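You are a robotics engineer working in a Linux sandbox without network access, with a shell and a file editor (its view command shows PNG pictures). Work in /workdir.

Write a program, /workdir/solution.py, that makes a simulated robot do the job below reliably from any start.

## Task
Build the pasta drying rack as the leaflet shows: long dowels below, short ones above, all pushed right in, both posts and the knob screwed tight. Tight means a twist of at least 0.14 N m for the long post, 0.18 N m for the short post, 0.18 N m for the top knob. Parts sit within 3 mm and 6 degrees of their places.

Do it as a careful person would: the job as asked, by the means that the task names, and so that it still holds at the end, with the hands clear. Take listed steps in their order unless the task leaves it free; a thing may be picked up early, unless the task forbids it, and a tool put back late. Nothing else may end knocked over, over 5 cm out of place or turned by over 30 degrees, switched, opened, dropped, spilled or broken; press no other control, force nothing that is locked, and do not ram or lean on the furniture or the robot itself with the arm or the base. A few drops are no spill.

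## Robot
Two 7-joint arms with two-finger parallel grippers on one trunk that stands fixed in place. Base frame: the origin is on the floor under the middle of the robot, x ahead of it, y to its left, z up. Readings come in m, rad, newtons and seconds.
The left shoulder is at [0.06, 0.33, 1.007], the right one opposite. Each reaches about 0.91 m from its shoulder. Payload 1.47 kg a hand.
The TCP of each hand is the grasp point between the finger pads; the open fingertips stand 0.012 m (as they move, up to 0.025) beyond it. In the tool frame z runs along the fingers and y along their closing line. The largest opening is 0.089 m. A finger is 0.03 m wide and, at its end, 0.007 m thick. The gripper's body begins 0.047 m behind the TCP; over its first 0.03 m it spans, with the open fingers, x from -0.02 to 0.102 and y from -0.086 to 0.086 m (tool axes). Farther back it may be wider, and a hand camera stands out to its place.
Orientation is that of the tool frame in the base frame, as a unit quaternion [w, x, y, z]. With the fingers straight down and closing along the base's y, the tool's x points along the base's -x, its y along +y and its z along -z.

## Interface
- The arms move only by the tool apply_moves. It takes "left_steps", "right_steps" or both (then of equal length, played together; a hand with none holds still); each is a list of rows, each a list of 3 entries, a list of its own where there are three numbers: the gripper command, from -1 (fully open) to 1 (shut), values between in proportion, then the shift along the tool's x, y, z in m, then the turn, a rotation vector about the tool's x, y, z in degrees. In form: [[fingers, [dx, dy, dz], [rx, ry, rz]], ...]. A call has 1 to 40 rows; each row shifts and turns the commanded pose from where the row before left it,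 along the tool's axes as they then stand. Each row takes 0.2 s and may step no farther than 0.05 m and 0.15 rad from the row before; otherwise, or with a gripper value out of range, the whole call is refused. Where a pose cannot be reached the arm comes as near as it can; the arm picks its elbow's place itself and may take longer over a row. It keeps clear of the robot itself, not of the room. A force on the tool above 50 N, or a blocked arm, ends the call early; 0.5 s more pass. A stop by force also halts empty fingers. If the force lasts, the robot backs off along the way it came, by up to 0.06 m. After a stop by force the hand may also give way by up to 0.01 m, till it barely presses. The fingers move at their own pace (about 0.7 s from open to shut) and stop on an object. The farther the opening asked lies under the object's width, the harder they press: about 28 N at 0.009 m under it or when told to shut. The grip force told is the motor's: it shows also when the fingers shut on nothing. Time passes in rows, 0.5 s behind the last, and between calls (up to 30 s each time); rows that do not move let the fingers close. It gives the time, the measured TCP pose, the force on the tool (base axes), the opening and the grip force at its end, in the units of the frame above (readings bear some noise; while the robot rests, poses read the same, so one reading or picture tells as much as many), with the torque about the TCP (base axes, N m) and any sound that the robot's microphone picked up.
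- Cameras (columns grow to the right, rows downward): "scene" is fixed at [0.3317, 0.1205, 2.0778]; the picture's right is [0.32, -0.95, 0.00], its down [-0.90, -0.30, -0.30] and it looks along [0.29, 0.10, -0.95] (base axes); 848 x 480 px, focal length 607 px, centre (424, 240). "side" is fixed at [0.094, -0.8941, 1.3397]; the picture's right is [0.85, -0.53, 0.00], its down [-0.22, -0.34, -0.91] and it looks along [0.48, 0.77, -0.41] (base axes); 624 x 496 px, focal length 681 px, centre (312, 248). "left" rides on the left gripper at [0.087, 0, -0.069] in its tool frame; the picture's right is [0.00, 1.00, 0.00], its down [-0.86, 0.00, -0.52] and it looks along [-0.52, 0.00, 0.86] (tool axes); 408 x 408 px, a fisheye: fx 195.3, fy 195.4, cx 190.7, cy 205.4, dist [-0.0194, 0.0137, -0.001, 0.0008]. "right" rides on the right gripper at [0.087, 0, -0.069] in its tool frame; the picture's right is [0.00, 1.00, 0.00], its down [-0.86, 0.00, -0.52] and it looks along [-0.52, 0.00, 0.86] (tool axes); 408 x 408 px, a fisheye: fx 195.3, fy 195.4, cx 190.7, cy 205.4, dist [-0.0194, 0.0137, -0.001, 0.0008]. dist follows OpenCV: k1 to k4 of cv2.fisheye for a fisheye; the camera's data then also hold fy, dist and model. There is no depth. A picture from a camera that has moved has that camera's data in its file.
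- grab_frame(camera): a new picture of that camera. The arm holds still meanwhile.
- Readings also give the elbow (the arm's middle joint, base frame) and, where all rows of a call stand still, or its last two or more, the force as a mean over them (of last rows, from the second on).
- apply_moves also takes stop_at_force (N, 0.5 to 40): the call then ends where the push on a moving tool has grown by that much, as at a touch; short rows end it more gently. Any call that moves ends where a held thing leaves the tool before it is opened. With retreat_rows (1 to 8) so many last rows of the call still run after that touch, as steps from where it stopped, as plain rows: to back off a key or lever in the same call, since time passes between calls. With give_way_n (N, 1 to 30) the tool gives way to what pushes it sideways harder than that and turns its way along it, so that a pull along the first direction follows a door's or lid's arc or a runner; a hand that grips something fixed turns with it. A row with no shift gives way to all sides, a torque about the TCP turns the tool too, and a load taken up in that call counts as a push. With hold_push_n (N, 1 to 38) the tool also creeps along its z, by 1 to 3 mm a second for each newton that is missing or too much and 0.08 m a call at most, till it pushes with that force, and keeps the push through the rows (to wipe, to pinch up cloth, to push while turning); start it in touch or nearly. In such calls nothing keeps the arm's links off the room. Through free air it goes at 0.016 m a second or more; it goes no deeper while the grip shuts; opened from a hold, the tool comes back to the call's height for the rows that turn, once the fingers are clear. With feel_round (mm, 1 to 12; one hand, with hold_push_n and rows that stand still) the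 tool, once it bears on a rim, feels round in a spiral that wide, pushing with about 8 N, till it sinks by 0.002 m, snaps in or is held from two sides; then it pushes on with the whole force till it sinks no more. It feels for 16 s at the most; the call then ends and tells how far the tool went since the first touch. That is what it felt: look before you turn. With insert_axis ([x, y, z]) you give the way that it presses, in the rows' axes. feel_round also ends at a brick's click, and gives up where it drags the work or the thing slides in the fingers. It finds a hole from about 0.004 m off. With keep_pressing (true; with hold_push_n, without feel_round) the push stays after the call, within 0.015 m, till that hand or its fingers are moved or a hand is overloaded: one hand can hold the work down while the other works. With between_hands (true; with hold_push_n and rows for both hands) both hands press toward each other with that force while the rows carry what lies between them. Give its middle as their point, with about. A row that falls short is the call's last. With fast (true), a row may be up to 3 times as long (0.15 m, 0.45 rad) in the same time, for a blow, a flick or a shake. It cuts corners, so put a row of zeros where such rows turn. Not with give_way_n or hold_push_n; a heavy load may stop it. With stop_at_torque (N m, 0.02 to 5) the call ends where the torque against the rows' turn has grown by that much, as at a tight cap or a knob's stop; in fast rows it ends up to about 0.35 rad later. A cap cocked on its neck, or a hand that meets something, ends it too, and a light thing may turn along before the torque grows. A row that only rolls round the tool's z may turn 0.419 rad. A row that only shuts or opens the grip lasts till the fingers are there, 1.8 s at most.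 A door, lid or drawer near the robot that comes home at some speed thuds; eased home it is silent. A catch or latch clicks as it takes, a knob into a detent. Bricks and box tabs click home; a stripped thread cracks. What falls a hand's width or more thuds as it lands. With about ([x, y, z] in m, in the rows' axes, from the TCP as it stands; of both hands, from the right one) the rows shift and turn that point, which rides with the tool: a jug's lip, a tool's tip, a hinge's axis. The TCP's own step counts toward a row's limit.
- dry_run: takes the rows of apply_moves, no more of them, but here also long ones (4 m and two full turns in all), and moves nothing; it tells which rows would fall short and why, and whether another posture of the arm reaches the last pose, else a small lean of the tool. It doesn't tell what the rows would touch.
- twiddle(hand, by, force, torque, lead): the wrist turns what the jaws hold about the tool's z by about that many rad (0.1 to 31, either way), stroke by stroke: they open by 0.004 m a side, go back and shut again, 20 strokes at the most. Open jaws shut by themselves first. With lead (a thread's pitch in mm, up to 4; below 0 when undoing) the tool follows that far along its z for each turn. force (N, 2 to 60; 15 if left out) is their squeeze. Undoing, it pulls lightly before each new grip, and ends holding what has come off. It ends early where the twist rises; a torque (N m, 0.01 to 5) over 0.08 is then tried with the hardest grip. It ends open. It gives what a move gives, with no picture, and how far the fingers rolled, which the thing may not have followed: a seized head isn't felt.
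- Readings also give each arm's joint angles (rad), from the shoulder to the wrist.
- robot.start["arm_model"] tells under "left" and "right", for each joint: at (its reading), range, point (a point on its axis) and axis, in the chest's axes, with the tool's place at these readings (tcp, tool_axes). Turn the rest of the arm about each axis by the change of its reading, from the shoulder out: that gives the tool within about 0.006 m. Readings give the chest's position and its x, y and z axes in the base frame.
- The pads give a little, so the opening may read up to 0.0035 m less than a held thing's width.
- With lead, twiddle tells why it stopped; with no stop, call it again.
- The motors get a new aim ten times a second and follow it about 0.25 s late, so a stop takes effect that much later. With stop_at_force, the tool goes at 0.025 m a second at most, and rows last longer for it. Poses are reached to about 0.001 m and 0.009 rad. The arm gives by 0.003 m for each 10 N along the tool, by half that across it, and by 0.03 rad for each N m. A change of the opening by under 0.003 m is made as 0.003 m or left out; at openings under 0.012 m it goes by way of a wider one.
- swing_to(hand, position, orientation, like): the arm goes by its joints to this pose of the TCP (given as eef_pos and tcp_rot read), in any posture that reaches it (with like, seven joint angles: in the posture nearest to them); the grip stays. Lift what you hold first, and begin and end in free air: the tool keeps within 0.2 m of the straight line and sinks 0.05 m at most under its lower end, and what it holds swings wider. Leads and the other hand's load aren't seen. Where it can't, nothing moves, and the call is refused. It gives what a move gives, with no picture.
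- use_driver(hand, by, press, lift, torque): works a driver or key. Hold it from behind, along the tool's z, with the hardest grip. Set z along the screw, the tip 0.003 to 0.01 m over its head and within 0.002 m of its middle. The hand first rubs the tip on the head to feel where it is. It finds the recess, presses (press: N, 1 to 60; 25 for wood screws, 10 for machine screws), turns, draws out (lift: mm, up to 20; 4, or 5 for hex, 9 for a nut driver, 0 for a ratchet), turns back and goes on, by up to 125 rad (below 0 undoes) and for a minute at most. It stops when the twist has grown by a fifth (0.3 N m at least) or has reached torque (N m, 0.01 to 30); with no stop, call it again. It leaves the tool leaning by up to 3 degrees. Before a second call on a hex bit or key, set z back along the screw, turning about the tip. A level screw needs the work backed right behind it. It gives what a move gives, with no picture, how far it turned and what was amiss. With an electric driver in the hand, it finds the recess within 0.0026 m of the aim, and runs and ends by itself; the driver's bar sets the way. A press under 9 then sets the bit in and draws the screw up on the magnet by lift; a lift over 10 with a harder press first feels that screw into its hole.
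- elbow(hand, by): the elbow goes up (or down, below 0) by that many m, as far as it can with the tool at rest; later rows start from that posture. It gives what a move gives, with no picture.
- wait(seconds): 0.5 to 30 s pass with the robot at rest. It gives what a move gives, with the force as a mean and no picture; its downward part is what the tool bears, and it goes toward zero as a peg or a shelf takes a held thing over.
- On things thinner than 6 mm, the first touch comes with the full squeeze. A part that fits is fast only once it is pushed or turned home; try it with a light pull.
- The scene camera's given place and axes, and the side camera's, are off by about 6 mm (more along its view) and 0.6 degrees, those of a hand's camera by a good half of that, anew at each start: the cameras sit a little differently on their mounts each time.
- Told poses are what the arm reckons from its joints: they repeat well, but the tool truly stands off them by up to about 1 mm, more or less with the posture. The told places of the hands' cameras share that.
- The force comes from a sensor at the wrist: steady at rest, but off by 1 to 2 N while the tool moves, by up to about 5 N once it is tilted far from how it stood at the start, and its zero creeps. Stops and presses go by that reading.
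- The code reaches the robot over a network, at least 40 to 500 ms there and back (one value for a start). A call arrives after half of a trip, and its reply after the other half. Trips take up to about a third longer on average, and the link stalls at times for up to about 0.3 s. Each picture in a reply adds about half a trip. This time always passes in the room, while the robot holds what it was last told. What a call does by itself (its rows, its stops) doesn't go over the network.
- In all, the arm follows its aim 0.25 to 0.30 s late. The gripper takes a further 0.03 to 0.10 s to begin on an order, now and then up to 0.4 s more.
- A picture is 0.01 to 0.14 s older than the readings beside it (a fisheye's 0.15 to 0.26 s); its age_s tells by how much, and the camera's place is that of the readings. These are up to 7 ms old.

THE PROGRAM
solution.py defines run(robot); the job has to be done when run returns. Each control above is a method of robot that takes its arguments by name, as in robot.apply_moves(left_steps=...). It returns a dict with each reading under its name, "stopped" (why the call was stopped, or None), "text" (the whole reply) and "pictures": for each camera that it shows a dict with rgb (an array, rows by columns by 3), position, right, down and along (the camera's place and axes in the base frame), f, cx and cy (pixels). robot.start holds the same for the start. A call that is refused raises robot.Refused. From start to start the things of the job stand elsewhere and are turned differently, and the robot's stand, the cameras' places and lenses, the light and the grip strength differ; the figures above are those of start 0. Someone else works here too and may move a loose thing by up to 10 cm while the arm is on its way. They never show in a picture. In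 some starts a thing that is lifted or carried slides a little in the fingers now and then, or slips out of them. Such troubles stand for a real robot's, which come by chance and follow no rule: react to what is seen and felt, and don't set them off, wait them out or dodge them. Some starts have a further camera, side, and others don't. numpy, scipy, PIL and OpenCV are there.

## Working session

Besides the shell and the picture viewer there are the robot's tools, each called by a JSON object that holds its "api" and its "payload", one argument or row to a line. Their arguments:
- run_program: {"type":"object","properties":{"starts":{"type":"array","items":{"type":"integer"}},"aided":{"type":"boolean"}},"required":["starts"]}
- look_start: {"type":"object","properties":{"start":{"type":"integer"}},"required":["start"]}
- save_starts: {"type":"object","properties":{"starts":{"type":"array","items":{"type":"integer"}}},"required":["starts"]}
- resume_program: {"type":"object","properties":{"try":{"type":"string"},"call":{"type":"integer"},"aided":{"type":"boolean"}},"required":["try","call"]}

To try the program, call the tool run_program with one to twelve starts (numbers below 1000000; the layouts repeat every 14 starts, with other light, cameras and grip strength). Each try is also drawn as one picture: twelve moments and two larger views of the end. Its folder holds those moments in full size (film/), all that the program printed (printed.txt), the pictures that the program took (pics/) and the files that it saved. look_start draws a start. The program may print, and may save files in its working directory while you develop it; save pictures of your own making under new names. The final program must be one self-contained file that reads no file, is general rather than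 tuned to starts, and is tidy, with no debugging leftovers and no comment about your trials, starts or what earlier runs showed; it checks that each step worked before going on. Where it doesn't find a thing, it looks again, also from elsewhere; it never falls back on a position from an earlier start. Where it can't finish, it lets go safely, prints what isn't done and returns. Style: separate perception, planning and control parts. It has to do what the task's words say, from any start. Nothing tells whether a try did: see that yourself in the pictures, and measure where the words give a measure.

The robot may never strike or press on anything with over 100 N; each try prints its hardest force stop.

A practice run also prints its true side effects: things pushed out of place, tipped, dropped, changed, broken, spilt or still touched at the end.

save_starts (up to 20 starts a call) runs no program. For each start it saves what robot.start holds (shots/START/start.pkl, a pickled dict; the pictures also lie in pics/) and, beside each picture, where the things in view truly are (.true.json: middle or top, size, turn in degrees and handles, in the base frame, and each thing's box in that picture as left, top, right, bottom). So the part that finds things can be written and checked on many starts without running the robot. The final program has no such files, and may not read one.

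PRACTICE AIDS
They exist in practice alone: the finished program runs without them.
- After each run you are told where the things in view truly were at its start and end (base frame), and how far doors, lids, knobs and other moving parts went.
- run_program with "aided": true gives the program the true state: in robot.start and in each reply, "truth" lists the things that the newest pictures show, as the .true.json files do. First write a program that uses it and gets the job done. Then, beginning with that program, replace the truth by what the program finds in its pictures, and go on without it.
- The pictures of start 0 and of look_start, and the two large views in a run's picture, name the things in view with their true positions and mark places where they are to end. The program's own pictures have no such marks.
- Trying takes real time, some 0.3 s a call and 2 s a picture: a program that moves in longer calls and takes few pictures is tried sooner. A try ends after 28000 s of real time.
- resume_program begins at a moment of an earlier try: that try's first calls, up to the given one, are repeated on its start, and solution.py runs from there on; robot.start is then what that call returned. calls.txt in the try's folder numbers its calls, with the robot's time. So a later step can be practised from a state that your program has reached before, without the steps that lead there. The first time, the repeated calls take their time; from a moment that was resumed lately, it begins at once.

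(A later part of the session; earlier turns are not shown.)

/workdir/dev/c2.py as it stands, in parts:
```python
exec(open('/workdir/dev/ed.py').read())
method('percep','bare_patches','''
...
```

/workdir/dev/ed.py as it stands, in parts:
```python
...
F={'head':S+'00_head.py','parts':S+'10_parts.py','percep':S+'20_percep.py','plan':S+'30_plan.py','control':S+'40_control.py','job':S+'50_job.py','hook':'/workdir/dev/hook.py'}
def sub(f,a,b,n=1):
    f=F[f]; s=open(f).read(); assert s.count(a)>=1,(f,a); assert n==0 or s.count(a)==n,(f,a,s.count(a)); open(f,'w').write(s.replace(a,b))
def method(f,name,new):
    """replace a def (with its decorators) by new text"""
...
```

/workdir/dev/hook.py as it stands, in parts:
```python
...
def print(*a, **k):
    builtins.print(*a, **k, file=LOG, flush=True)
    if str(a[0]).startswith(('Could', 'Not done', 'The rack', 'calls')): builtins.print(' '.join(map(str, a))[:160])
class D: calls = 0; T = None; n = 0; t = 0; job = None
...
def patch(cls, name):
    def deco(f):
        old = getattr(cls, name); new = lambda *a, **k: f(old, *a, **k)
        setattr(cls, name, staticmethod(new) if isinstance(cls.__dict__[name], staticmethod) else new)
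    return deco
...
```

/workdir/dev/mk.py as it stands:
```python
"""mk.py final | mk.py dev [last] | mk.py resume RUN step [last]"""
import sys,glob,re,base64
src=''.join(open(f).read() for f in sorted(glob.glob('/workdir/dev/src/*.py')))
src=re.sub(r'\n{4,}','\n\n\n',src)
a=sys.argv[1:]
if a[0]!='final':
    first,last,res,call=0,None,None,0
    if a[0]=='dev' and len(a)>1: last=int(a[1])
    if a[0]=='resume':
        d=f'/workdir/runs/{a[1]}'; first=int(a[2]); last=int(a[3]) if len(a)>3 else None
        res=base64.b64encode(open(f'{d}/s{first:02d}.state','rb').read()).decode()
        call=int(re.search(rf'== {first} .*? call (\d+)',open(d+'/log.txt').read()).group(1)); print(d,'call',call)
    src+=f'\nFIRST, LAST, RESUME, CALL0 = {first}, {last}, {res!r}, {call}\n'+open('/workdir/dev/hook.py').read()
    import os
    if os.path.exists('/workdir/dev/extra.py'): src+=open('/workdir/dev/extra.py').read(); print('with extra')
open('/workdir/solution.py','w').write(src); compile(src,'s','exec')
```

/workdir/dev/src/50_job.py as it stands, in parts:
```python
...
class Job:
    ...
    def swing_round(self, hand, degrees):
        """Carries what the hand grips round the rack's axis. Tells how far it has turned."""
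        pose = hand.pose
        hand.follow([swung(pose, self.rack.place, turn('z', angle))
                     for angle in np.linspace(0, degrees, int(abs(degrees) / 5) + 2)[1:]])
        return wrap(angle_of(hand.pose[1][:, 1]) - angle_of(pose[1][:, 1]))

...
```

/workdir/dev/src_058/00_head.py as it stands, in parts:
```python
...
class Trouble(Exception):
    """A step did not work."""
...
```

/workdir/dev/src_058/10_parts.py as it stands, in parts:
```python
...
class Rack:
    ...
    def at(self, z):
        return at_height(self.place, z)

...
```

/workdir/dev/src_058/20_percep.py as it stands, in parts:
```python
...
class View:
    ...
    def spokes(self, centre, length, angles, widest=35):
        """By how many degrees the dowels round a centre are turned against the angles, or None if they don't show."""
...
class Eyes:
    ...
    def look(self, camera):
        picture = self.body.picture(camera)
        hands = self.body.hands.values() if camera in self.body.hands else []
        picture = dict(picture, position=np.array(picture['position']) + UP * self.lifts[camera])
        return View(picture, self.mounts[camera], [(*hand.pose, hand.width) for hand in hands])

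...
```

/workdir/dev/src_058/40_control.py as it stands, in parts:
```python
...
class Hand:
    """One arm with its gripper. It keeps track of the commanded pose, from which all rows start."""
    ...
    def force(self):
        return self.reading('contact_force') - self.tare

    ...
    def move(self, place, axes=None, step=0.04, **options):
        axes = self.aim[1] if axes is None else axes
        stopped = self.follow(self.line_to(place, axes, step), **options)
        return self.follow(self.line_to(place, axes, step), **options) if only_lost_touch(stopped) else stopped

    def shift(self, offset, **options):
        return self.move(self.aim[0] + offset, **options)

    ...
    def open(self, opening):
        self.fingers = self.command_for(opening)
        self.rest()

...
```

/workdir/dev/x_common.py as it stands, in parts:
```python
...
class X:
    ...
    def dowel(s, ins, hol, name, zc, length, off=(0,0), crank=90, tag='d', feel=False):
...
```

```bash
cd /workdir; cat dev/src/50_job.py | tail -n +421
```

```text
            raise Trouble(f'the {kind.name} does not sit on the rack')
        rack.add(kind)
        if dowel:
            rack.tiers.append(Tier(dowel, side, rack.handle.centre[2]))

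    def look_on_top(self, kind):
        """A new part of a kind that is on the rack, or None."""
        hand, middle = self.hands[1], self.rack.at(self.rack.rest_for(kind) + kind.middle)
        self.park(self.hands[-1])
        hand.travel(*pose_at(at_height(middle, self.cruise) - 0.17 * bearing(-50), -50), opening=0.08)
        return self.eyes.on_top(self.watch_rack(hand), self.rack, kind)

    def work_down(self, hand, hub):
        """Frees a hub that has jammed aslant on its tenon: the pads set it straight, and take it down."""
        rack, heading = self.rack, -40 * hand.sign
        self.park(self.hands[-hand.sign])
        hand.travel(*holding_pose(rack.at(hub.top + 0.045), heading), opening=0.08)
        hand.settle(*holding_pose(rack.at(hub.centre[2]), heading))
        hand.close()
        hand.shift(UP * (rack.rest_for(HUB) - hub.place[2] - 0.008), step=0.004, stop_at_force=9)
        hand.let_go()
        self.rise(hand)

    def set_on(self, hand):
        """Lowers the held part onto the stud, feeling for it round about if need be, and lets go."""
        rack, kind = self.rack, hand.held.kind
        inverted, rest = pitch_for(hand.held) < 0, rack.rest_for(kind)
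        heading = (-60 if inverted else -40) * hand.sign

        def holding_at(z, offset=0.0):
            axes = tool_axes(heading + 180 * inverted, pitch_for(hand.held))
            return rack.at(z) + offset - axes @ hand.held.place, axes

        place, axes = holding_at(rack.top + 0.04, -(0.05 + kind.radius) * bearing(heading))
        self.rise(hand, place[2] - 0.04)
        hand.travel(place, axes)
        self.check_load(hand)
        if hand.move(*holding_at(rack.top + 0.025), stop_at_force=6):
            raise Trouble(f'the {kind.name} has touched the rack')
        for offset in [0.0] + [0.0025 * bearing(heading + angle) for angle in (0, 180, 60, 240, 120, 300)]:
            hand.settle(*holding_at(rack.top + 0.005, offset), hand.held.place)
            hand.check_grip()
            touched = hand.shift(UP * (rest - rack.top - 0.015), step=0.004, stop_at_force=9) or hand.force[2] > 3
            if hand.load.place[2] < (rack.top + rest) / 2:
                break
            hand.move(hand.place + UP * 0.005)
        else:
            raise Trouble(f'the {kind.name} does not go on')
        if not touched:
            raise Trouble(f'the {kind.name} finds nothing to rest on')
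        hand.move(*hand.pose)
        hand.open(kind.opening + 0.003)
        hand.held = None
        hand.shift(0.03 * UP - 0.05 * bearing(heading))
        self.rise(hand, rest + kind.top + 0.05)

    def tighten(self):
        """Screws the uppermost part down, pressing on it so that the loose foot does not turn along."""
        rack, hand = self.rack, self.hands[1 if self.spot[1] > 0 else -1]
        part = rack.parts[-1]
        kind, z = part.kind, part.place[2] + min(part.kind.profile[-1, 0], part.kind.top - 0.002)
        self.park(self.hands[-hand.sign])
        over = rack.top + 0.032
        hand.travel(rack.at(over), tool_axes(0, 0), kind.opening - 0.008)
        self.watch_rack(hand)
        hand.move(rack.at(over))
        press = -0.01 * UP - 0.003 * bearing(angle_of(rack.place - hand.chain.shoulder))
        turned = 0.0
        for _ in range(kind.turns + 5):
            hand.roll(-WRIST_RANGE - hand.wrist)
            hand.settle(rack.at(z - kind.rests * min(turned / 360 / kind.turns, 1)), hand.aim[1])
            free = hand.torque[2]
            hand.close()
            if not hand.grips(2 * kind.radius):
                raise Trouble(f'the {kind.name} is not between the fingers')
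            hand.shift(press)
            press += 0.0004 * (hand.force - 16 * UP)
            wound = hand.wrist
            stopped = hand.roll(WRIST_RANGE - wound, sink=0.001, stop_at_torque=0.12)
            turned += hand.wrist - wound
            if stopped and self.twist_home(hand, press, free) > kind.torque + 0.06:
                break
            hand.move(*hand.pose)
            hand.open(2 * kind.radius + 0.016)
        else:
            raise Trouble(f'the {kind.name} does not get tight')
        rack.screwed_down()
        hand.move(*hand.pose)
        hand.open(kind.opening - 0.008)
        hand.move(at_height(hand.aim[0], over))
        self.rise(hand)

    @staticmethod
    def twist_home(hand, press, free):
        """Turns on in small steps till the twist is well above what counts as tight. Gives the highest twist."""
        twist = 0.0
        for _ in range(14):
            if twist > 0.35 or hand.wrist > WRIST_RANGE + 8:
                break
            if hand.force[2] < 12:
                hand.shift(press * (1 - hand.force[2] / 16))
            hand.roll(5)
            twist = max(twist, hand.torque[2] - free)
        return twist

    # -- dowels

    def hole_near(self, hand, view, direction):
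        angle = view.hole(self.rack.hub(self.rack.tiers[-1]))
        if angle is None:
            raise Trouble(f'the {hand.side} camera sees no hole in the hub')
        return direction + wrap(angle - direction, 90)

    def swing_round(self, hand, degrees):
        """Carries what the hand grips round the rack's axis. Tells how far it has turned."""
        pose = hand.pose
        hand.follow([swung(pose, self.rack.place, turn('z', angle))
                     for angle in np.linspace(0, degrees, int(abs(degrees) / 5) + 2)[1:]])
        return wrap(angle_of(hand.pose[1][:, 1]) - angle_of(pose[1][:, 1]))

    def grip_rack(self, hand, heading):
        """Takes the rack by its uppermost hub or post."""
        rack, part = self.rack, self.rack.handle
        height = part.place[2] + part.kind.grip
        hand.travel(*holding_pose(rack.at(rack.top + 0.045), heading), opening=0.08)
        self.watch_rack(hand)
        hand.move(*holding_pose(rack.at(rack.top + 0.045), heading))
        hand.settle(*holding_pose(rack.at(height), heading))
        hand.close()
        if not hand.grips(2 * part.kind.radius):
            raise Trouble(f'the fingers have missed the {part.kind.name}')

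    def aim_hub(self):
        """Turns the bare hub till a hole faces the hand that brings the dowels, and levels that hand's camera on it."""
        rack, tier = self.rack, self.rack.tiers[-1]
        hand, direction = self.hands[tier.side], FACING * tier.side
        for allowed in (7, 9, 12):
            hand.travel(*pose_at(rack.at(tier.height + 0.03) + 0.13 * bearing(direction), direction + 180))
            view = self.watch_rack(hand)
            error = self.hole_near(hand, view, direction) - direction
            self.rise(hand, tier.height + 0.09)
            if abs(error) < allowed:
                hand.travel(*pose_at(rack.at(rack.top + 0.045), direction + 180), opening=0.08)
                self.watch_rack(hand, by_stud=True)
                return self.eyes.level(hand.side, view, rack)
            self.grip_rack(hand, -40 * tier.side + error / 2)
            self.swing_round(hand, -error)
            hand.open(0.08)
            hand.shift(UP * 0.075)
        raise Trouble('the hub does not turn')

    def fit_dowel(self, number):
        """Pushes a dowel in with the grip and, where that slips first, with the palm on its far end.
        How far it sticks out shows only roughly while the other hand is on the hub."""
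        tier = self.rack.tiers[-1]
        hand, holder = self.hands[tier.side], self.hands[-tier.side]
        allowed = 0.0014 + 0.0003 * self.tries
        if len(tier.spokes) < number:
            if self.tries and tier.spokes:
                self.turn_back(holder, (FACING + 90) * tier.side)
            pushes_beyond = () if self.insert_dowel() else (0.003, 0.003)
        elif self.find_spoke(hand)[1] < allowed:
            return
        else:
            self.grip_rack(holder, tier.spokes[-1] - HOLDER_ANGLE * tier.side)
            tier.turn(self.swing_round(holder, wrap(FACING * tier.side - tier.spokes[-1])))
            holder.anchor = holder.pose
            pushes_beyond = (0.001, 0.004)
        hole = tier.spokes[-1]
        for limit in pushes_beyond:
            view, short = self.find_spoke(hand)
            if short < limit or not self.push_end(hand, holder, hole, view):
                break
        self.withdraw(holder)
        if self.find_spoke(hand)[1] > allowed:
            raise Trouble('the dowel does not go home')

    def insert_dowel(self):
        """One hand holds the hub; the other pushes a dowel into the free hole. Tells if it has felt the bottom."""
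        rack, tier = self.rack, self.rack.tiers[-1]
        hand, holder = self.fetch(tier.dowel, tier.side), self.hands[-tier.side]
        direction = FACING * tier.side

        def holding_at(gap, across=0.0, up=0.0):
            """The pose that has the dowel in line with the hole, and a gap between its tip and the hub."""
            axes = tool_axes(direction + 180, pitch_for(hand.held))
            middle = rack.at(tier.height + up) + turn('z', direction) @ [tier.home + HOLE_DEPTH + gap, across, 0]
            return middle - axes @ hand.held.place, axes

        hand.travel(*holding_at(0.04, up=0.04))
        view = self.check_load(hand)
        direction = self.hole_near(hand, view, direction)
        hand.move(*holding_at(0.025))
        direction = self.hole_near(hand, self.watch_rack(hand), direction)
        self.grip_rack(holder, direction - HOLDER_ANGLE * tier.side)
        self.watch_rack(hand)
        out, tip = bearing(direction), hand.held.place + hand.held.axis * tier.dowel.top
        for across, up in 0.0025 * np.array([(0, 0), (0, 1), (0, -1), (1, 0), (-1, 0), (0, 2), (0, -2)]):
            mouth, axes = holding_at(0.0, across, up)
            hand.settle(mouth + 0.005 * out, axes, tip)
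            hand.check_grip()
            hand.shift(-0.018 * out, step=0.003, stop_at_force=7)
            if (mouth - hand.place + holder.place - holder.anchor[0]) @ out > 0.0033:
                break
            hand.move(mouth + 0.005 * out)
        else:
            hand.move(mouth + 0.025 * out)
            raise Trouble('the dowel does not find the hole')
        tier.spokes = [direction + 90 * tier.side * behind for behind in range(len(tier.spokes), -1, -1)]
        hand.held = None
        squeeze = Squeeze(hand, holder, mouth, axes, out)
        way, force = squeeze.way, squeeze.force
        while squeeze.step(30) and force[-1] < 26.5 and way[-1] < HOLE_DEPTH and not went_home(way, force):
            pass
        squeeze.ease_off()
        hand.open(tier.dowel.opening)
        hand.shift(UP * 0.05)
        return went_home(way, force)

    def push_end(self, hand, holder, direction, from_above):
        """Takes the dowel lengthwise between the fingers and pushes on its end with the palm. A dowel that sits loose
        hangs askew and would jam, so it is first lifted in line with the hole; a second view tells how it hangs.
        Tells whether the hub has stayed in the holder's grip."""
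        rack, tier = self.rack, self.rack.tiers[-1]
        out, axes = bearing(direction), tool_axes(direction + 180, PALM_PITCH)
        hand.shift(0.13 * bearing(direction + 90 * tier.side))
        dowel = self.eyes.newest_dowel([from_above, self.eyes.look(hand.side)], rack)
        hole, short = rack.at(tier.height) + out * (HUB.radius - 0.005), rack.sticks_out(dowel)
        in_line = rack.at(tier.height) + out * (tier.home + tier.dowel.top + short) - axes @ PALM
        sag = rotation_matrix(np.arcsin(dowel.axis[2]) * bearing(direction - 90))
        hanging = swung((in_line + 0.012 * out, axes), hole, sag)
        hand.travel(hanging[0] + UP * 0.06, hanging[1], opening=tier.dowel.opening + 0.012)
        hand.settle(*hanging)
        if not hand.shift(-0.027 * out, step=0.004, stop_at_force=5) and hand.force @ out < 3:
            raise Trouble('the palm has missed the end of the dowel')
        hand.close()
        if not hand.grips(2 * tier.dowel.radius):
            raise Trouble('the fingers have missed the dowel')
        squeeze = Squeeze(hand, holder, in_line, axes, out)
        for size, lean in sways(direction):
            left = short + 0.0025 - squeeze.way[-1]
            if left > 0 and size < 2 + 800 * left and not squeeze.till_stalled(35 + self.tries, lean, short + 0.005):
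                break
        squeeze.ease_off()
        hand.open(tier.dowel.opening)
        hand.shift(0.012 * out)
        hand.shift(UP * 0.055)
        return not squeeze.stopped

    def find_spoke(self, hand):
        """Looks down on the newest dowel and notes its direction. Gives the view, and how far the dowel sticks out."""
        rack, tier = self.rack, self.rack.tiers[-1]
        for _ in range(2):
            angle = tier.spokes[-1]
            over_end = rack.at(tier.height + 0.055) + (tier.home + tier.dowel.top) * bearing(angle)
            hand.travel(*pose_at(over_end, angle + 180), opening=0.08)
            view = self.watch_rack(hand)
            turned = view.spokes(rack.at(tier.height), tier.dowel.length, [angle])
            if turned is None:
                hole = view.hole(rack.hub(tier))
                if hole is not None and abs(wrap(hole - angle)) < 30:
                    tier.spokes.pop()
                    raise Trouble('the dowel has left its hole')
                turned = view.spokes(rack.at(tier.height), tier.dowel.length, tier.spokes, widest=85)
            if turned is None:
                raise Trouble('the dowel does not show in the hub')
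            tier.turn(turned)
            if abs(turned) < 6:
                break
        return view, rack.sticks_out(self.eyes.newest_dowel([view], rack))

    def crank(self, target):
        """Turns the uppermost hub by its newest dowel, till that points in a direction."""
        rack, tier = self.rack, self.rack.tiers[-1]
        angle, by = tier.spokes[-1], wrap(target - tier.spokes[-1])
        hand, point = self.hands[1 if wrap(angle + by / 2) > 0 else -1], rack.spoke(tier, angle).place
        if abs(by) < 4:
            return
        if hand.held is not None:
            self.lay_down(hand, tier.side)
        self.park(self.hands[-hand.sign])
        hand.travel(*pose_at(point + UP * 0.045, angle + 180), opening=tier.dowel.opening)
        hand.settle(*pose_at(point, angle + 180))
        hand.close()
        if not hand.grips(2 * tier.dowel.radius):
            raise Trouble('the fingers have missed the dowel')
        tier.turn(self.swing_round(hand, by))
        if abs(wrap(target - tier.spokes[-1])) > 6 or not hand.grips(2 * tier.dowel.radius):
            raise Trouble('the hub has not turned all the way')
        hand.open(tier.dowel.opening)
        self.rise(hand, tier.height + 0.07)

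    def turn_back(self, hand, direction):
        """A free hub may spin as it is let go. Unless it is full, its newest dowel is turned back to a direction."""
        tier = self.rack.tiers[-1]
        self.watch_tiers(hand)
        if not tier.full and abs(wrap(tier.spokes[-1] - direction)) > 10:
            self.crank(direction)
        self.stand_back()

    def turn_on(self):
        """Turns the next hole to the hand that brings the dowels, or a full tier into its stagger."""
        tier = self.rack.tiers[-1]
        if self.tries:
            self.find_spoke(self.hands[tier.side])
        self.crank(tier.side * (90 + STAGGER * (len(self.rack.tiers) == 1) if tier.full else FACING + 90))

    def watch_tiers(self, hand):
        """Looks down on the tiers, and notes where their dowels point."""
        rack, tiers = self.rack, [tier for tier in self.rack.tiers[::-1] if tier.spokes]
        angle = tiers[0].handiest(hand.sign)
        self.park(self.hands[-hand.sign])
        self.rise(hand)
        hand.travel(*pose_at(rack.at(rack.handle.centre[2] + 0.06) + 0.12 * bearing(angle), angle + 180),
                    opening=SHORT_DOWEL.opening)
        view = self.watch_rack(hand)
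        for tier in tiers:
            turned = view.spokes(rack.at(tier.height), tier.dowel.length, tier.spokes, 47 if tier.full else 85)
            if turned is None:
                raise Trouble(f'the {tier.dowel.name}s do not show')
            tier.turn(turned)
            view = view.without(rack.spoke(tier, each) for each in tier.spokes)

    def stagger(self):
        """Nudges the upper tier round with open fingers, till it is a little short of the middle between the lower
        dowels; the knob takes it the rest of the way. The lower tier is left alone, as the posts would turn with it."""
        lower, upper = self.rack.tiers
        hand, radius = self.hands[upper.side], upper.home + upper.dowel.top - 0.015
        play = np.degrees((upper.dowel.opening / 2 - upper.dowel.radius) / (radius - 0.012))

        def astride(angle, above=0.0):
            return pose_at(self.rack.at(upper.height + above) + radius * bearing(angle), angle + 180)

        for nudges in range(4):
            self.watch_tiers(hand)
            by = wrap(lower.spokes[0] + STAGGER + KNOB_DRAG - upper.spokes[0], 90)
            if abs(by) < 1.5 + 0.5 * nudges:
                return
            angle, sweep = upper.handiest(hand.sign, by), by + play * np.sign(by)
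            hand.travel(*astride(angle, 0.06))
            hand.settle(*astride(angle))
            hand.follow([astride(angle + sweep * share) for share in np.linspace(0, 1, int(abs(sweep)) + 8)])
            hand.move(*astride(angle + by))
            upper.turn(by)
        raise Trouble('the upper tier does not turn')


def run(robot):
    job = Job(robot)
    steps = job.steps()
    while steps and job.attempt(steps[0][0], job.get_ready, steps[0][1]):
        steps.pop(0)
    job.attempt('take the hands away', job.set_down)
    print('Not done: ' + '; '.join(name for name, _ in steps) if steps else 'The rack is built.')
```

```bash
cd /workdir; cat dev/src/40_control.py; cat dev/extra_059.py; cat dev/src/00_head.py
```

```text
# ---------------------------------------------------------------- control

def only_lost_touch(stopped):
    """Whether a call ended only because something left a hand's fingers. The grip is checked by its width."""
    return stopped is not None and 'left the tool' in stopped


class Body:
    """The robot with its newest readings."""

    def __init__(self, robot):
        self.robot = robot
        self.readings = robot.start
        self.hands = {side: Hand(self, side) for side in ('left', 'right')}

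    def call(self, control, **arguments):
        """Tells why the call ended early, if it did."""
        reply = getattr(self.robot, control)(**arguments)
        if 'left_eef_pos' in reply:
            self.readings = reply
        return reply['stopped'] or ('out of reach' if 'out of reach' in reply['text'] else None)

    def picture(self, camera):
        """Pictures lag behind the readings, so the arms come to rest first."""
        self.call('wait', seconds=0.5)
        return self.robot.grab_frame(camera=camera)['pictures'][camera]

    def step_both(self, aims):
        """Takes both hands to their aims together, given as {hand: (place, axes)}. Tells why they were stopped."""
        count = max(len(hand.line_to(*aim)) for hand, aim in aims.items())
        rows = {hand.side + '_steps': hand.rows_between([hand.aim] + hand.line_to(*aim, count=count))
                for hand, aim in aims.items()}
        stopped = self.call('apply_moves', **rows)
        for hand, aim in aims.items():
            hand.aim = hand.pose if stopped else aim
        return stopped


class Hand:
    """One arm with its gripper. It keeps track of the commanded pose, from which all rows start."""
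    WIDEST = 0.089

    def __init__(self, body, side):
        self.body, self.side = body, side
        self.sign = 1 if side == 'left' else -1
        self.chain = Chain(body.robot.start, side)
        self.aim = self.pose
        self.anchor = None  # the pose in which the fingers last shut
        self.tare = np.zeros(3)     # what the force sensor last read in free air
        self.held = None    # the loose part between the pads, in the tool frame
        self.fingers = 1.0 if self.reading('finger_force') > 5 else self.command_for(self.width)

    def reading(self, name):
        return np.array(self.body.readings[f'{self.side}_{name}'], float)

    @property
    def pose(self):
        w, x, y, z = self.reading('tcp_rot')
        return self.reading('eef_pos'), Rotation.from_quat([x, y, z, w]).as_matrix()

    @property
    def place(self):
        return self.reading('eef_pos')

    @property
    def width(self):
        return float(self.reading('grip_width'))

    @property
    def joints(self):
        return self.reading('joint angles')

    @property
    def wrist(self):
        """The last joint's angle in degrees, counted in the sense in which a screw goes in."""
        return np.degrees(self.joints[6]) * np.sign(self.chain.axes[6] @ self.chain.tool[:, 2])

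    @property
    def force(self):
        return self.reading('contact_force') - self.tare

    @property
    def torque(self):
        return self.reading('ft_torque')

    @property
    def load(self):
        return self.held.out_of(*self.pose)

    def grips(self, width, excess=0.002):
        return self.fingers > 0.99 and -0.004 < self.width - width < excess

    @property
    def loaded(self):
        """Whether the part that was taken is still there, if only askew."""
        return self.held is not None and self.grips(2 * self.held.kind.radius, 0.008)

    def check_grip(self):
        if not self.loaded:
            name, self.held = self.held.kind.name, None
            raise Trouble(f'the {name} has slipped out of the fingers')

    def command_for(self, opening):
        return float(np.clip(1 - 2 * opening / self.WIDEST, -1, 1))

    def rows_between(self, poses):
        rows = []
        for (place, axes), (next_place, next_axes) in zip(poses, poses[1:]):
            rows.append([self.fingers, (axes.T @ (next_place - place)).tolist(),
                         np.degrees(rotation_vector(axes.T @ next_axes)).tolist()])
        return rows

    def line_to(self, place, axes, step=0.04, count=None):
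        begin, begin_axes = self.aim
        vector = rotation_vector(begin_axes.T @ axes)
        count = count or int(max(np.linalg.norm(place - begin) / step, np.linalg.norm(vector) / 0.13)) + 1
        return [(begin + (place - begin) * t, begin_axes @ rotation_matrix(vector * t))
                for t in np.linspace(0, 1, count + 1)[1:]]

    def follow(self, poses, **options):
        """Goes through the poses, one row each. Tells why it was stopped, if it was."""
        for first in range(0, len(poses), 40):
            part = poses[first:first + 40]
            rows = self.rows_between([self.aim] + part)
            stopped = self.body.call('apply_moves', **{self.side + '_steps': rows}, **options)
            self.aim = self.pose if stopped else part[-1]
            if stopped:
                return stopped
        return None

    def move(self, place, axes=None, step=0.04, **options):
        axes = self.aim[1] if axes is None else axes
        stopped = self.follow(self.line_to(place, axes, step), **options)
        return self.follow(self.line_to(place, axes, step), **options) if only_lost_touch(stopped) else stopped

    def shift(self, offset, **options):
        return self.move(self.aim[0] + offset, **options)

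    def roll(self, degrees, sink=0.0, **options):
        """Turns about the tool's z, and sinks along it early in the turn."""
        (place, axes), count = self.aim, int(abs(degrees) / 20) + 1
        return self.follow([(place + axes[:, 2] * sink * min(1, 3 * i / count), axes @ turn('z', degrees * i / count))
                            for i in range(1, count + 1)], **options)

    def corrected(self, place, axes, gain=1.0):
        """The aim that makes up for the way in which the arm stands off the pose."""
        now, now_axes = self.pose
        lag = rotation_matrix(0.7 * gain * rotation_vector(axes @ now_axes.T))
        return self.aim[0] + gain * (place - now), lag @ self.aim[1]

    def settle(self, place, axes, point=PAD):
        """Goes to a pose in free air, so that a point that rides with the tool is as exact as the arm can have it."""
        self.move(place, axes)
        for _ in range(2):
            if np.linalg.norm(self.place - place + (self.pose[1] - axes) @ point) > 0.0005:
                self.move(*self.corrected(place, axes, 0.8))
        if np.linalg.norm(self.place - place) > 0.003:
            raise Trouble(f'the {self.side} arm does not get to {np.round(place, 3)}')
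        self.tare = self.reading('contact_force')

    def rest(self, rows=1):
        self.follow([self.aim] * rows)

    def open(self, opening):
        self.fingers = self.command_for(opening)
        self.rest()

    def close(self):
        self.fingers = 1.0
        self.rest()
        self.anchor = self.pose

    def let_go(self):
        """Opens a little and backs off along the fingers, so that they lift nothing."""
        self.move(*self.pose)
        self.open(self.width + 0.015)
        self.shift(-0.04 * self.aim[1][:, 2])

    def swing(self, joints, splits=2):
        """One leg of a route. If the robot refuses it, it goes in halves, and at last in a straight line."""
        aim = self.chain.forward(joints)[:2]
        x, y, z, w = Rotation.from_matrix(aim[1]).as_quat()
        try:
            stopped = self.body.call('swing_to', hand=self.side, position=aim[0].tolist(),
                                     orientation=[w, x, y, z], like=joints.tolist())
        except self.body.robot.Refused:
            if splits == 0:
                return self.move(*aim)
            return self.swing((self.joints + joints) / 2, splits - 1) or self.swing(joints, splits - 1)
        self.aim = self.pose if stopped else aim
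        return stopped

    def travel(self, place, axes, opening=None):
        """Goes by the joints to the usual posture for a pose."""
        posture = self.chain.posture(place, axes)
        if posture is None:
            raise Trouble(f'{np.round(place, 3)} is out of reach of the {self.side} arm')
        for joints in self.chain.route(self.joints, posture):
            stopped = self.swing(joints)
            if only_lost_touch(stopped):
                stopped = self.swing(joints)
            if stopped:
                raise Trouble(f'the {self.side} arm was stopped on its way: {stopped}')
        if opening is not None and abs(opening - self.width) > 0.003:
            self.open(opening)


class Squeeze:
    """Two hands close in on each other in short steps. The holder stays at its anchor, though both arms give;
    the other hand keeps in line with a pose, giving a little to the side.
    The way gone and the force are noted after each step."""

    def __init__(self, hand, holder, place, axes, out):
        """out points from the holder to the other hand."""
        self.hand, self.holder, self.axes, self.out = hand, holder, axes, out
        self.begin = place + out * ((self.reached - place) @ out)
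        self.way, self.force = [0.0], [0.0]
        self.steady = 26    # N, above which the holder only holds still
        self.stopped = None

    @property
    def yielded(self):
        return self.holder.place - self.holder.anchor[0]

    @property
    def reached(self):
        """Where the hand would be if the holder were right at its anchor."""
        return self.hand.place - self.yielded

    def step(self, push, lean=np.eye(3)):
        """One step toward a push in N, leaning about the holder's pads. Tells whether another may follow."""
        hand, holder, (anchor, anchor_axes) = self.hand, self.holder, self.holder.anchor
        stride = np.clip(0.0006 * (push - self.force[-1]), -0.002, 0.004)
        ahead = self.begin - self.out * (self.way[-1] + stride)
        place, axes = swung((ahead, self.axes), anchor + anchor_axes @ PAD, lean)
        place = place + 0.0004 * (hand.force - self.out * (hand.force @ self.out))
        if self.force[-1] < self.steady:
            aims = {hand: hand.corrected(place, axes),
                    holder: holder.corrected(anchor + self.out * stride, anchor_axes)}
        else:
            aims = {hand: hand.corrected(place + self.yielded - self.out * stride, axes)}
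        self.stopped = hand.body.step_both(aims)
        self.way.append((self.begin - self.reached) @ self.out)
        self.force.append(hand.force @ self.out)
        if self.stopped and holder in aims and 'blocked' in self.stopped:
            self.steady, self.stopped = -np.inf, None
        return len(self.way) < 45 and not self.stopped

    def till_stalled(self, push, lean, farthest):
        """Goes on till the whole push makes no more way. Tells whether it ended so."""
        while self.step(push, lean) and self.way[-1] < farthest:
            if self.force[-1] > push - 3 and self.way[-1] - self.way[-2] < 0.0006:
                return True
        return False

    def ease_off(self):
        hand, holder, end = self.hand, self.holder, self.begin - self.out * self.way[-1]
        hand.body.step_both({hand: (end, self.axes), holder: holder.anchor})
        end = end + self.out * ((self.reached - end) @ self.out)
        hand.body.step_both({hand: hand.corrected(end, self.axes, 0.8), holder: holder.corrected(*holder.anchor, 0.8)})

def yaw_now(h):
    T = h.body.robot.grab_frame(camera=h.side)['truth']; z = D.job.rack.tiers[-1].height
    return [t['yaw'] for t in T if t['name'] == 'hub' and abs(t['centre'][2] - z) < 0.01][:1]
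D.lg = 0
def let_go(s):
    if not D.job.rack.tiers: s.move(*s.pose); s.open(s.width + 0.015); return s.shift(-0.04 * s.aim[1][:, 2])
    D.lg += 1; v = D.lg % 2; y = yaw_now(s); s.move(*s.pose); p = s.place
    s.open(s.width + (0.015, 0.024)[v]); y += yaw_now(s); d = (s.place - p) * 1000
    s.shift(-0.04 * s.aim[1][:, 2]); y += yaw_now(s)
    print('    LETGO', ('narrow', 'wide')[v], y, d)
Hand.let_go = let_go
@patch(Job, 'grip_rack')
def _(old, s, hand, heading):
    old(s, hand, heading)
    if sys._getframe(2).f_code.co_name == 'insert_dowel':
        T = hand.body.robot.grab_frame(camera=hand.side)['truth']; z = s.rack.tiers[-1].height
        c = [t['centre'] for t in T if t['name'] == 'hub' and abs(t['centre'][2] - z) < 0.01]
        if c: print('    holder off', (hand.place + hand.pose[1] @ PAD - c[0]) @ turn('z', heading) * 1000)
        by = {8: 45, 10: -45, 20: -40, 22: 50}.get(D.step)
        if by and not s.tries and s.spots[0][1] < 0.06:
            s.swing_round(hand, by * s.rack.tiers[-1].side); raise Trouble('INJECT spin')
"""Builds the pasta drying rack.

The foot is drawn within reach of both arms. Each tier is then a post screwed onto the stack, a hub slid onto
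the post and four dowels pushed into the hub while the other hand holds it. The knob closes the stack.
"""
import copy
from functools import partial
from itertools import product

import cv2
import numpy as np
from scipy.linalg import block_diag
from scipy.spatial import cKDTree
from scipy.spatial.transform import Rotation

UP = np.array([0.0, 0.0, 1.0])


class Trouble(Exception):
    """A step did not work."""


def unit(vectors):
    return vectors / (np.linalg.norm(vectors, axis=-1, keepdims=True) + 1e-12)


def turn(axis, degrees):
    return Rotation.from_euler(axis, degrees, degrees=True).as_matrix()


def rotation_vector(matrix):
    return Rotation.from_matrix(matrix).as_rotvec()


def rotation_matrix(vector):
    return cv2.Rodrigues(np.asarray(vector, float))[0]


def bearing(degrees):
    """The level unit vector that points at this angle from the base's x axis."""
    return np.array([np.cos(np.radians(degrees)), np.sin(np.radians(degrees)), 0.0])


def angle_of(vector):
    return float(np.degrees(np.arctan2(vector[1], vector[0])))


def wrap(degrees, period=360.0):
    return (degrees + period / 2) % period - period / 2


def at_height(point, z):
    return np.array([point[0], point[1], z])


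def grid(x, y, z):
    return np.stack(np.meshgrid(x, y, z), -1).reshape(-1, 3)


def swung(pose, centre, rotation):
    """A pose, turned about a point."""
    return centre + rotation @ (pose[0] - centre), rotation @ pose[1]
```

```bash
cd /workdir; sed -i 's/tier.spokes, 47 if tier.full else 85)/tier.spokes, widest=47 if tier.full else 85)/' dev/src/50_job.py; grep -n "widest=47" dev/src/50_job.py | awk '{print length($0)}'; grep -n "HOLDER_ANGLE\|FACING\|^PAD\|def holding_pose" -A0 dev/src/*.py | head -20; grep -n "def holding_pose" -A12 dev/src/30_plan.py; cut -c1-170 runs/059_start1010/log.txt | sed -n 1,200p | grep -n -E "LETGO|holder off|STEP|step|==|spoke|turn" | head -90
```

```text
122
dev/src/10_parts.py:54:PAD = np.array([-0.006, 0.0, 0.0145])           # the middle of the shut pads, in the tool frame
--
dev/src/30_plan.py:5:FACING = 94         # degrees to the side of its hand, at which a dowel goes in
--
dev/src/30_plan.py:7:HOLDER_ANGLE = 55   # degrees between a dowel's hole and the heading of the hand that holds the hub
--
dev/src/30_plan.py:24:def holding_pose(centre, heading):
--
dev/src/50_job.py:556:        hand, direction = self.hands[tier.side], FACING * tier.side
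--
dev/src/50_job.py:580:                self.turn_back(holder, (FACING + 90) * tier.side)
--
dev/src/50_job.py:585:            self.grip_rack(holder, tier.spokes[-1] - HOLDER_ANGLE * tier.side)
dev/src/50_job.py:586:            tier.turn(self.swing_round(holder, wrap(FACING * tier.side - tier.spokes[-1])))
--
dev/src/50_job.py:602:        direction = FACING * tier.side
--
dev/src/50_job.py:615:        self.grip_rack(holder, direction - HOLDER_ANGLE * tier.side)
--
dev/src/50_job.py:726:        self.crank(tier.side * (90 + STAGGER * (len(self.rack.tiers) == 1) if tier.full else FACING + 90))
24:def holding_pose(centre, heading):
25-    """The pose that holds a hub a little above its middle, so that the fingers pass between its dowels."""
26-    return pose_at(centre + 0.002 * bearing(heading) + 0.004 * UP, heading)
27-
28-
29-def resting_pose(held, patch, heading):
30-    """The pose in which a held part stands or lies on a patch of the table."""
31-    axes = tool_axes(heading, min((pitch_for(held) + 10) % (180 if held.kind.lies else 90) - 10, 70))
32-    height = held.kind.radius if held.out_of(0, axes).lying else held.kind.middle
33-    return patch + UP * height - axes @ held.centre, axes
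34-
35-
36-def sways(direction):
1:== 0 find the parts call 0 t 0 cpu 0
11:== 1 draw the foot near call 73 t 107 cpu 7
17:== 2 set the long post on call 93 t 134 cpu 7
25:== 3 screw the long post tight call 128 t 183 cpu 8
32:== 4 slide a hub onto the long post call 179 t 258 cpu 8
40:== 5 turn a hole of that hub to the side call 215 t 307 cpu 8
46:== 6 push long dowel 1 in call 223 t 316 cpu 9
56:    holder off [2.7 0.4 4.9]
61:    LETGO wide [-174.0, -174.0, -174.0] [0. 0. 0.]
63:    spokes -0.2 err 0.4
65:== 7 turn the hub on call 296 t 398 cpu 9
66:== 8 push long dowel 2 in call 303 t 411 cpu 9
76:    holder off [1.7 0.  4.7]
82:    spokes 0.0 err 0.7
84:    LETGO narrow [-88.0, -88.0, -88.0] [ 0.  -0.1  0.1]
86:    spokes -0.5 err 0.2
89:== 8 push long dowel 2 in call 377 t 494 cpu 10
91:    spokes 0.0 err 0.2
95:    spokes 0.0 err 1.0
102:    spokes 1.8 err -0.7
104:    LETGO wide [-83.0, -95.0, -95.0] [ 0.9 -0.6 -0.1]
106:    spokes -12.8 err -0.5
108:    spokes -0.2 err -0.7
110:== 9 turn the hub on call 438 t 562 cpu 11
111:== 10 push long dowel 3 in call 447 t 577 cpu 11
121:    holder off [3.  0.3 2.9]
126:    LETGO narrow [7.0, 7.0, 7.0] [ 0.1 -0.1 -0.1]
128:    spokes -0.5 err 1.1
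130:== 11 turn the hub on call 515 t 653 cpu 12
131:== 12 push long dowel 4 in call 524 t 668 cpu 12
141:    holder off [2.4 0.3 4.7]
147:    spokes 0.0 err 1.1
154:    spokes 2.0 err -1.2
156:    LETGO wide [98.0, 111.0, 111.0] [ 0.  -0.8 -0.3]
158:    spokes 13.5 err -0.7
160:    spokes -0.5 err -1.2
163:== 12 push long dowel 4 in call 632 t 788 cpu 13
165:    spokes 0.0 err -1.2
169:    spokes 0.0 err -1.1
171:    LETGO narrow [96.0, 97.0, 97.0] [ 0.1 -0.2 -0.1]
173:    spokes 0.8 err -1.1
175:== 13 turn the hub on call 662 t 822 cpu 13
176:== 14 set the short post on call 671 t 834 cpu 13
184:== 15 screw the short post tight call 707 t 884 cpu 14
191:== 16 slide a hub onto the short post call 762 t 964 cpu 14
199:== 17 turn a hole of that hub to the side call 798 t 1013 cpu 15
```

```bash
cd /workdir; python - <<'E'
exec(open('/workdir/dev/ed.py').read())
sub('job','''            turned = view.spokes(rack.at(tier.height), tier.dowel.length, tier.spokes, widest=47 if tier.full else 85)
''','''            widest = 47 if tier.full else 85
            turned = view.spokes(rack.at(tier.height), tier.dowel.length, tier.spokes, widest=widest)
''',1)
method('control','let_go','''    def let_go(self):
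        """Gives way to its load, opens a little and backs off along the fingers, so that they drag nothing along."""
        self.move(*self.pose)
        for _ in range(3):
            if np.linalg.norm(self.force) > 1.2:
                self.shift(0.00017 * self.force)
        self.open(self.width + 0.015)
        self.shift(-0.04 * self.aim[1][:, 2])
''')
E
grep -n "def let_go" -A10 dev/src/40_control.py
cat > dev/extra.py <<'E'

def yaw_now(h):
    T = h.body.robot.grab_frame(camera=h.side)['truth']; z = D.job.rack.tiers[-1].height
    return [t['yaw'] for t in T if t['name'] == 'hub' and abs(t['centre'][2] - z) < 0.01][:1]
def let_go(s):
    if not D.job.rack.tiers: s.move(*s.pose); s.open(s.width + 0.015); return s.shift(-0.04 * s.aim[1][:, 2])
    y = yaw_now(s); F = [s.force.round(1)]; s.move(*s.pose); F.append(s.force.round(1))
    for _ in range(3):
        if np.linalg.norm(s.force) > 1.2:
            s.shift(0.00017 * s.force); F.append(s.force.round(1))
    p = s.place
    s.open(s.width + 0.015); y += yaw_now(s); d = (s.place - p) * 1000; F.append(s.force.round(1))
    s.shift(-0.04 * s.aim[1][:, 2]); y += yaw_now(s)
    print('    LETGO', y, d, *F)
Hand.let_go = let_go
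@patch(Job, 'grip_rack')
def _(old, s, hand, heading):
    old(s, hand, heading)
    if sys._getframe(2).f_code.co_name == 'insert_dowel':
        by = {8: 45, 10: -45, 20: -40, 22: 50}.get(D.step)
        if by and not s.tries and s.spots[0][1] < 0.06:
            s.swing_round(hand, by * s.rack.tiers[-1].side); raise Trouble('INJECT spin')
E
cp dev/extra.py dev/extra_060.py; python dev/mk.py resume 059_start1011 8 22
```

```text
173:    def let_go(self):
174-        """Gives way to its load, opens a little and backs off along the fingers, so that they drag nothing along."""
175-        self.move(*self.pose)
176-        for _ in range(3):
177-            if np.linalg.norm(self.force) > 1.2:
178-                self.shift(0.00017 * self.force)
179-        self.open(self.width + 0.015)
180-        self.shift(-0.04 * self.aim[1][:, 2])
181-
182-    def swing(self, joints, splits=2):
183-        """One leg of a route. If the robot refuses it, it goes in halves, and at last in a straight line."""
/workdir/runs/059_start1011 call 324
with extra
```

{"api": "resume_program", "payload": {
  "try": "059_start1011",
  "call": 324,
  "aided": true
}}

```text
start 1011: the program crashed; ended at 652 s after 205 calls; force stops 0; side effects: pr long2 is still touched; picture: runs/060_start1011/film.png
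truly, at the start (base frame, m): drying rack foot middle [0.703, -0.012, 0.757], turned 43.0 degrees; hub middle [0.62, 0.205, 0.758], turned -88.0 degrees; long dowel middle [0.678, 0.272, 0.761], turned -88.0 degrees; long dowel middle [0.677, 0.312, 0.761], turned -88.0 degrees; long dowel middle [0.676, 0.352, 0.761], turned -88.0 degrees; long dowel middle [0.675, 0.392, 0.761], turned -88.0 degrees; hub middle [0.61, -0.205, 0.758], turned -90.0 degrees; short dowel middle [0.67, -0.27, 0.761], turned -90.0 degrees; short dowel middle [0.67, -0.31, 0.761], turned -90.0 degrees; short dowel middle [0.67, -0.35, 0.761], turned -90.0 degrees; short dowel middle [0.67, -0.39, 0.761], turned -90.0 degrees; long post middle [0.805, 0.216, 0.816], turned -88.0 degrees; short post middle [0.795, -0.21, 0.795], turned -90.0 degrees; top knob middle [0.705, -0.21, 0.763], turned -90.0 degrees; blue rack tray middle [0.702, 0.298, 0.749], turned -88.0 degrees
truly, at the end (base frame, m): drying rack foot middle [0.6, -0.014, 0.757], turned 43.0 degrees; hub middle [0.599, -0.014, 0.881], turned -46.0 degrees; long dowel middle [0.537, -0.075, 0.877], turned -46.0 degrees; long dowel middle [0.537, 0.049, 0.879], turned -135.0 degrees; long dowel middle [0.682, 0.267, 0.961], turned -90.0 degrees; long dowel middle [0.675, 0.39, 0.761], turned -88.0 degrees; hub middle [0.61, -0.205, 0.758], turned -90.0 degrees; short dowel middle [0.67, -0.27, 0.761], turned -90.0 degrees; short dowel middle [0.67, -0.31, 0.761], turned -90.0 degrees; short dowel middle [0.67, -0.35, 0.761], turned -90.0 degrees; short dowel middle [0.67, -0.39, 0.761], turned -90.0 degrees; long post middle [0.6, -0.014, 0.834], turned -119.0 degrees; short post middle [0.795, -0.21, 0.795], turned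 -90.0 degrees; top knob middle [0.705, -0.21, 0.763], turned -90.0 degrees; blue rack tray middle [0.703, 0.296, 0.749], turned -88.0 degrees; grey rack tray middle [0.695, -0.295, 0.749], turned -90.0 degrees
Could not push long dowel 2 in: INJECT spin.
Could not push long dowel 3 in: INJECT spin.
Traceback (most recent call last):
  File "solution.py", line 2285, in run
    D.calls = CALL0; _run(Proxy(robot)); print('calls', D.calls, 't', D.t)
                     ~~~~^^^^^^^^^^^^^^
  File "solution.py", line 2117, in run
    while steps and job.attempt(steps[0][0], job.get_ready, steps[0][1]):
                    ~~~~~~~~~~~^^^^^^^^^^^^^^^^^^^^^^^^^^^^^^^^^^^^^^^^^
  File "solution.py", line 1386, in attempt
    action()
    ~~~~~~^^
  File "solution.py", line 2280, in f
    return action(*a)
  File "solution.py", line 1925, in fit_dowel
    self.turn_back(holder, (FACING + 90) * tier.side)
    ~~~~~~~~~~~~~~^^^^^^^^^^^^^^^^^^^^^^^^^^^^^^^^^^^
  File "solution.py", line 2063, in turn_back
    self.crank(direction)
    ~~~~~~~~~~^^^^^^^^^^^
  File "solution.py", line 2045, in crank
    self.lay_down(hand, tier.side)
    ~~~~~~~~~~~~~^^^^^^^^^^^^^^^^^
  File "solution.py", line 2165, in <lambda>
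    old = getattr(cls, name); new = lambda *a, **k: f(old, *a, **k)
                                                    ~^^^^^^^^^^^^^^
  File "solution.py", line 2255, in _
    old(s, hand, side); print('    laid down at', hand.place * 1000)
    ~~~^^^^^^^^^^^^^^^
  File "solution.py", line 1701, in lay_down
    for patch, heading in self.eyes.bare_patches(self.scene, self.spot + [0.05, 0.2 * side, 0]):
                          ~~~~~~~~~~~~~~~~~~~~~~^^^^^^^^^^^^^^^^^^^^^^^^^^^^^^^^^^^^^^^^^^^^^^^
  File "solution.py", line 724, in bare_patches
    colours = np.log(view.sample(view.rgb, view.project(points)) + 20)
                     ^^^^^^^^^^^
AttributeError: 'NoneType' object has no attribute 'sample'
```

```bash
cd /workdir; cut -c1-200 runs/060_start1011/log.txt | grep -vE "^\s+(settle|spy)" | head -70; grep -n "scene" dev/hook.py dev/mk.py
```

```text
== 8 push long dowel 2 in call 324 t 0 cpu 1
   track #1 long dowel err [-0.7 -1.1  0.5] dyaw -0.3 slope 0.0
   track #2 long dowel err [-1.7 -1.4  0.5] dyaw -0.4 slope 0.0
    rack #3 [599 -13] [-1.3 -0.4]
    rack #4 [599 -13] [ 1.  -1.3]
    load moved [-1.1 -1.  -0.7]    #4 long dowel sup 0.75 err [-1.5  0.6 -0.1] dyaw -0.0 slope 0.2
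    hole 93.2 err 0.2
    rack #5 [599 -13] [-1.4 -0.4]
    hole 92.2 err -0.8
    rack #6 [599 -13] [ 0.4 -1.3]
Could not push long dowel 2 in: INJECT spin.
    LETGO [-43.0, -43.0, -43.0] [0. 0. 0.] [ 0.1 -0.8  0.4] [ 0.6 -1.3  0.1] [ 0.9 -1.4  0. ] [-0.9 -1.2  0.2] [-0.4 -0.5 -0.1] [0.1 0.6 0.1]
== 8 push long dowel 2 in call 384 t 484 cpu 1
    rack #7 [599 -13] [ 0.9 -0.8]
    spokes 43.8 err -1.2
    tiers [227.8] stagger -45.0
    rack #8 [599 -13] [-0.8 -0.9]
    rack #9 [599 -13] [ 1.4 -1.5]
    load moved [ 0.3 -0.5 -0.2]    #9 long dowel sup 0.74 err [-0.8 -0.4  0.3] dyaw -0.1 slope -0.1
    hole 94.6 err 0.6
    rack #10 [599 -13] [-1.4 -0.7]
    hole 93.8 err -0.2
    rack #11 [599 -13] [ 0.5 -1.1]
    rack #12 [599 -14] [-1.3  0.2]
    guarded l end short by [1.4 4.4 0.1] F [-0.6  6.   1.1]
    press F [-2 28  0] yield [ 1  1 -1] 0.1/11 0.3/15 0.7/19 3.9/20 8.4/20 11.8/24 12.5/28
    eased [ 0.1 -0.3 -0.2] [ 1.4 -1.3 -0.2] w 57.6
    LETGO [-86.0, -86.0, -86.0] [-0.1  0.1  0. ] [0.7 0.  0. ] [ 0.5  0.3 -0.1] [-0.1 -0.3 -0.1]
    rack #13 [599 -14] [-0.4 -0.5]
    spokes 0.5 err 0.8
    OUT 0.9 true 0.2 tilt 90 yaw 0
== 9 turn the hub on call 457 t 568 cpu 2
== 10 push long dowel 3 in call 464 t 578 cpu 2
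   track #14 long dowel err [-1.9 -1.5  0.5] dyaw -0.1 slope 0.0
   track #15 long dowel err [-1.9 -2.1  0.5] dyaw -0.3 slope 0.0
    rack #16 [599 -14] [-1.3  0.3]
    rack #17 [599 -14] [ 1.2 -0.8]
    load moved [-0.9 -1.2 -0.6]    #17 long dowel sup 0.70 err [-1.3 -0.1 -0.1] dyaw -0.0 slope -0.0
    hole 92.9 err -0.1
    rack #18 [599 -14] [-1.3  0.1]
    hole 92.8 err -0.2
    rack #19 [599 -14] [ 0.7 -0.6]
Could not push long dowel 3 in: INJECT spin.
    LETGO [-42.0, -46.0, -46.0] [ 0.1 -0.1  0. ] [-0.7  1.1 -0.8] [-0.7  1.1 -0.7] [-0.9  1.1 -0.9] [-0.8  1.2 -0.9] [-0.6  1.  -1.1] [-0.1 -0.2 -0.8]
== 10 push long dowel 3 in call 524 t 646 cpu 3
    rack #20 [599 -14] [ 0.3 -0.7]
    spokes -48.8 err 0.9
    tiers [135.4] stagger -45.0
dev/hook.py:54:    b = io.BytesIO(); P(b).dump({'job': {k: v for k, v in vars(job).items() if k not in ('body', 'eyes', 'hands', 'scene')}, 'eyes': {k: v for k, v in vars(job.eyes).items() if k not in ('body', 'sweeps')},
```

```bash
cd /workdir; sed -i 's/np.linalg.norm(self.force) > 1.2/np.linalg.norm(self.force) > 1.5/' dev/src/40_control.py; sed -i 's/> 1.2:/> 1.5:/' dev/extra.py; cat >> dev/extra.py <<'E'
@patch(Job, 'lay_down')
def _(old, s, hand, side):
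    if s.scene is None: s.scene = s.eyes.look('scene')
    old(s, hand, side)
E
cp dev/extra.py dev/extra_060.py; ls runs/060_start1011 | head -20; python dev/mk.py resume 060_start1011 10 22
```

```text
calls.txt
film
film.png
log.txt
pics
printed.txt
s08.state
s09.state
s10.state
solution.py
v001.pkl
v002.pkl
v003.pkl
v004.pkl
v005.pkl
v006.pkl
v007.pkl
v008.pkl
v009.pkl
v010.pkl
/workdir/runs/060_start1011 call 464
with extra
```

{"api": "resume_program", "payload": {
  "try": "060_start1011",
  "call": 464,
  "aided": true
}}

```text
start 1011: the program ran to its end; ended at 1519 s after 829 calls; force stops 0; side effects: none; picture: runs/061_start1011/film.png
truly, at the start (base frame, m): drying rack foot middle [0.703, -0.012, 0.757], turned 43.0 degrees; hub middle [0.62, 0.205, 0.758], turned -88.0 degrees; long dowel middle [0.678, 0.272, 0.761], turned -88.0 degrees; long dowel middle [0.677, 0.312, 0.761], turned -88.0 degrees; long dowel middle [0.676, 0.352, 0.761], turned -88.0 degrees; long dowel middle [0.675, 0.392, 0.761], turned -88.0 degrees; hub middle [0.61, -0.205, 0.758], turned -90.0 degrees; short dowel middle [0.67, -0.27, 0.761], turned -90.0 degrees; short dowel middle [0.67, -0.31, 0.761], turned -90.0 degrees; short dowel middle [0.67, -0.35, 0.761], turned -90.0 degrees; short dowel middle [0.67, -0.39, 0.761], turned -90.0 degrees; long post middle [0.805, 0.216, 0.816], turned -88.0 degrees; short post middle [0.795, -0.21, 0.795], turned -90.0 degrees; top knob middle [0.705, -0.21, 0.763], turned -90.0 degrees; blue rack tray middle [0.702, 0.298, 0.749], turned -88.0 degrees
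truly, at the end (base frame, m): drying rack foot middle [0.603, -0.012, 0.757], turned 41.0 degrees; hub middle [0.603, -0.012, 0.88], turned 132.0 degrees; long dowel middle [0.669, 0.047, 0.878], turned 132.0 degrees; long dowel middle [0.662, -0.077, 0.88], turned 43.0 degrees; long dowel middle [0.535, -0.073, 0.876], turned 135.0 degrees; long dowel middle [0.544, 0.054, 0.879], turned -138.0 degrees; hub middle [0.603, -0.012, 0.968], turned 174.0 degrees; short dowel middle [0.61, 0.055, 0.968], turned 174.0 degrees; short dowel middle [0.636, -0.516, 0.745], turned -90.0 degrees; short dowel middle [0.535, -0.008, 0.968], turned -93.0 degrees; short dowel middle [0.67, -0.391, 0.761], turned -90.0 degrees; long post middle [0.603, -0.012, 0.834], turned -122.0 degrees; short post middle [0.603, -0.012, 0.943], turned -87.0 degrees; top knob middle [0.705, -0.211, 0.763], turned -90.0 degrees
Could not push long dowel 3 in: INJECT spin.
Could not push long dowel 3 in: the long dowel is not where it was.
Could not push short dowel 1 in: the dowel does not go home.
Could not push short dowel 2 in: INJECT spin.
Could not push short dowel 2 in: the dowel does not go home.
The rack is built.
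calls 1293 t 1519.4
```

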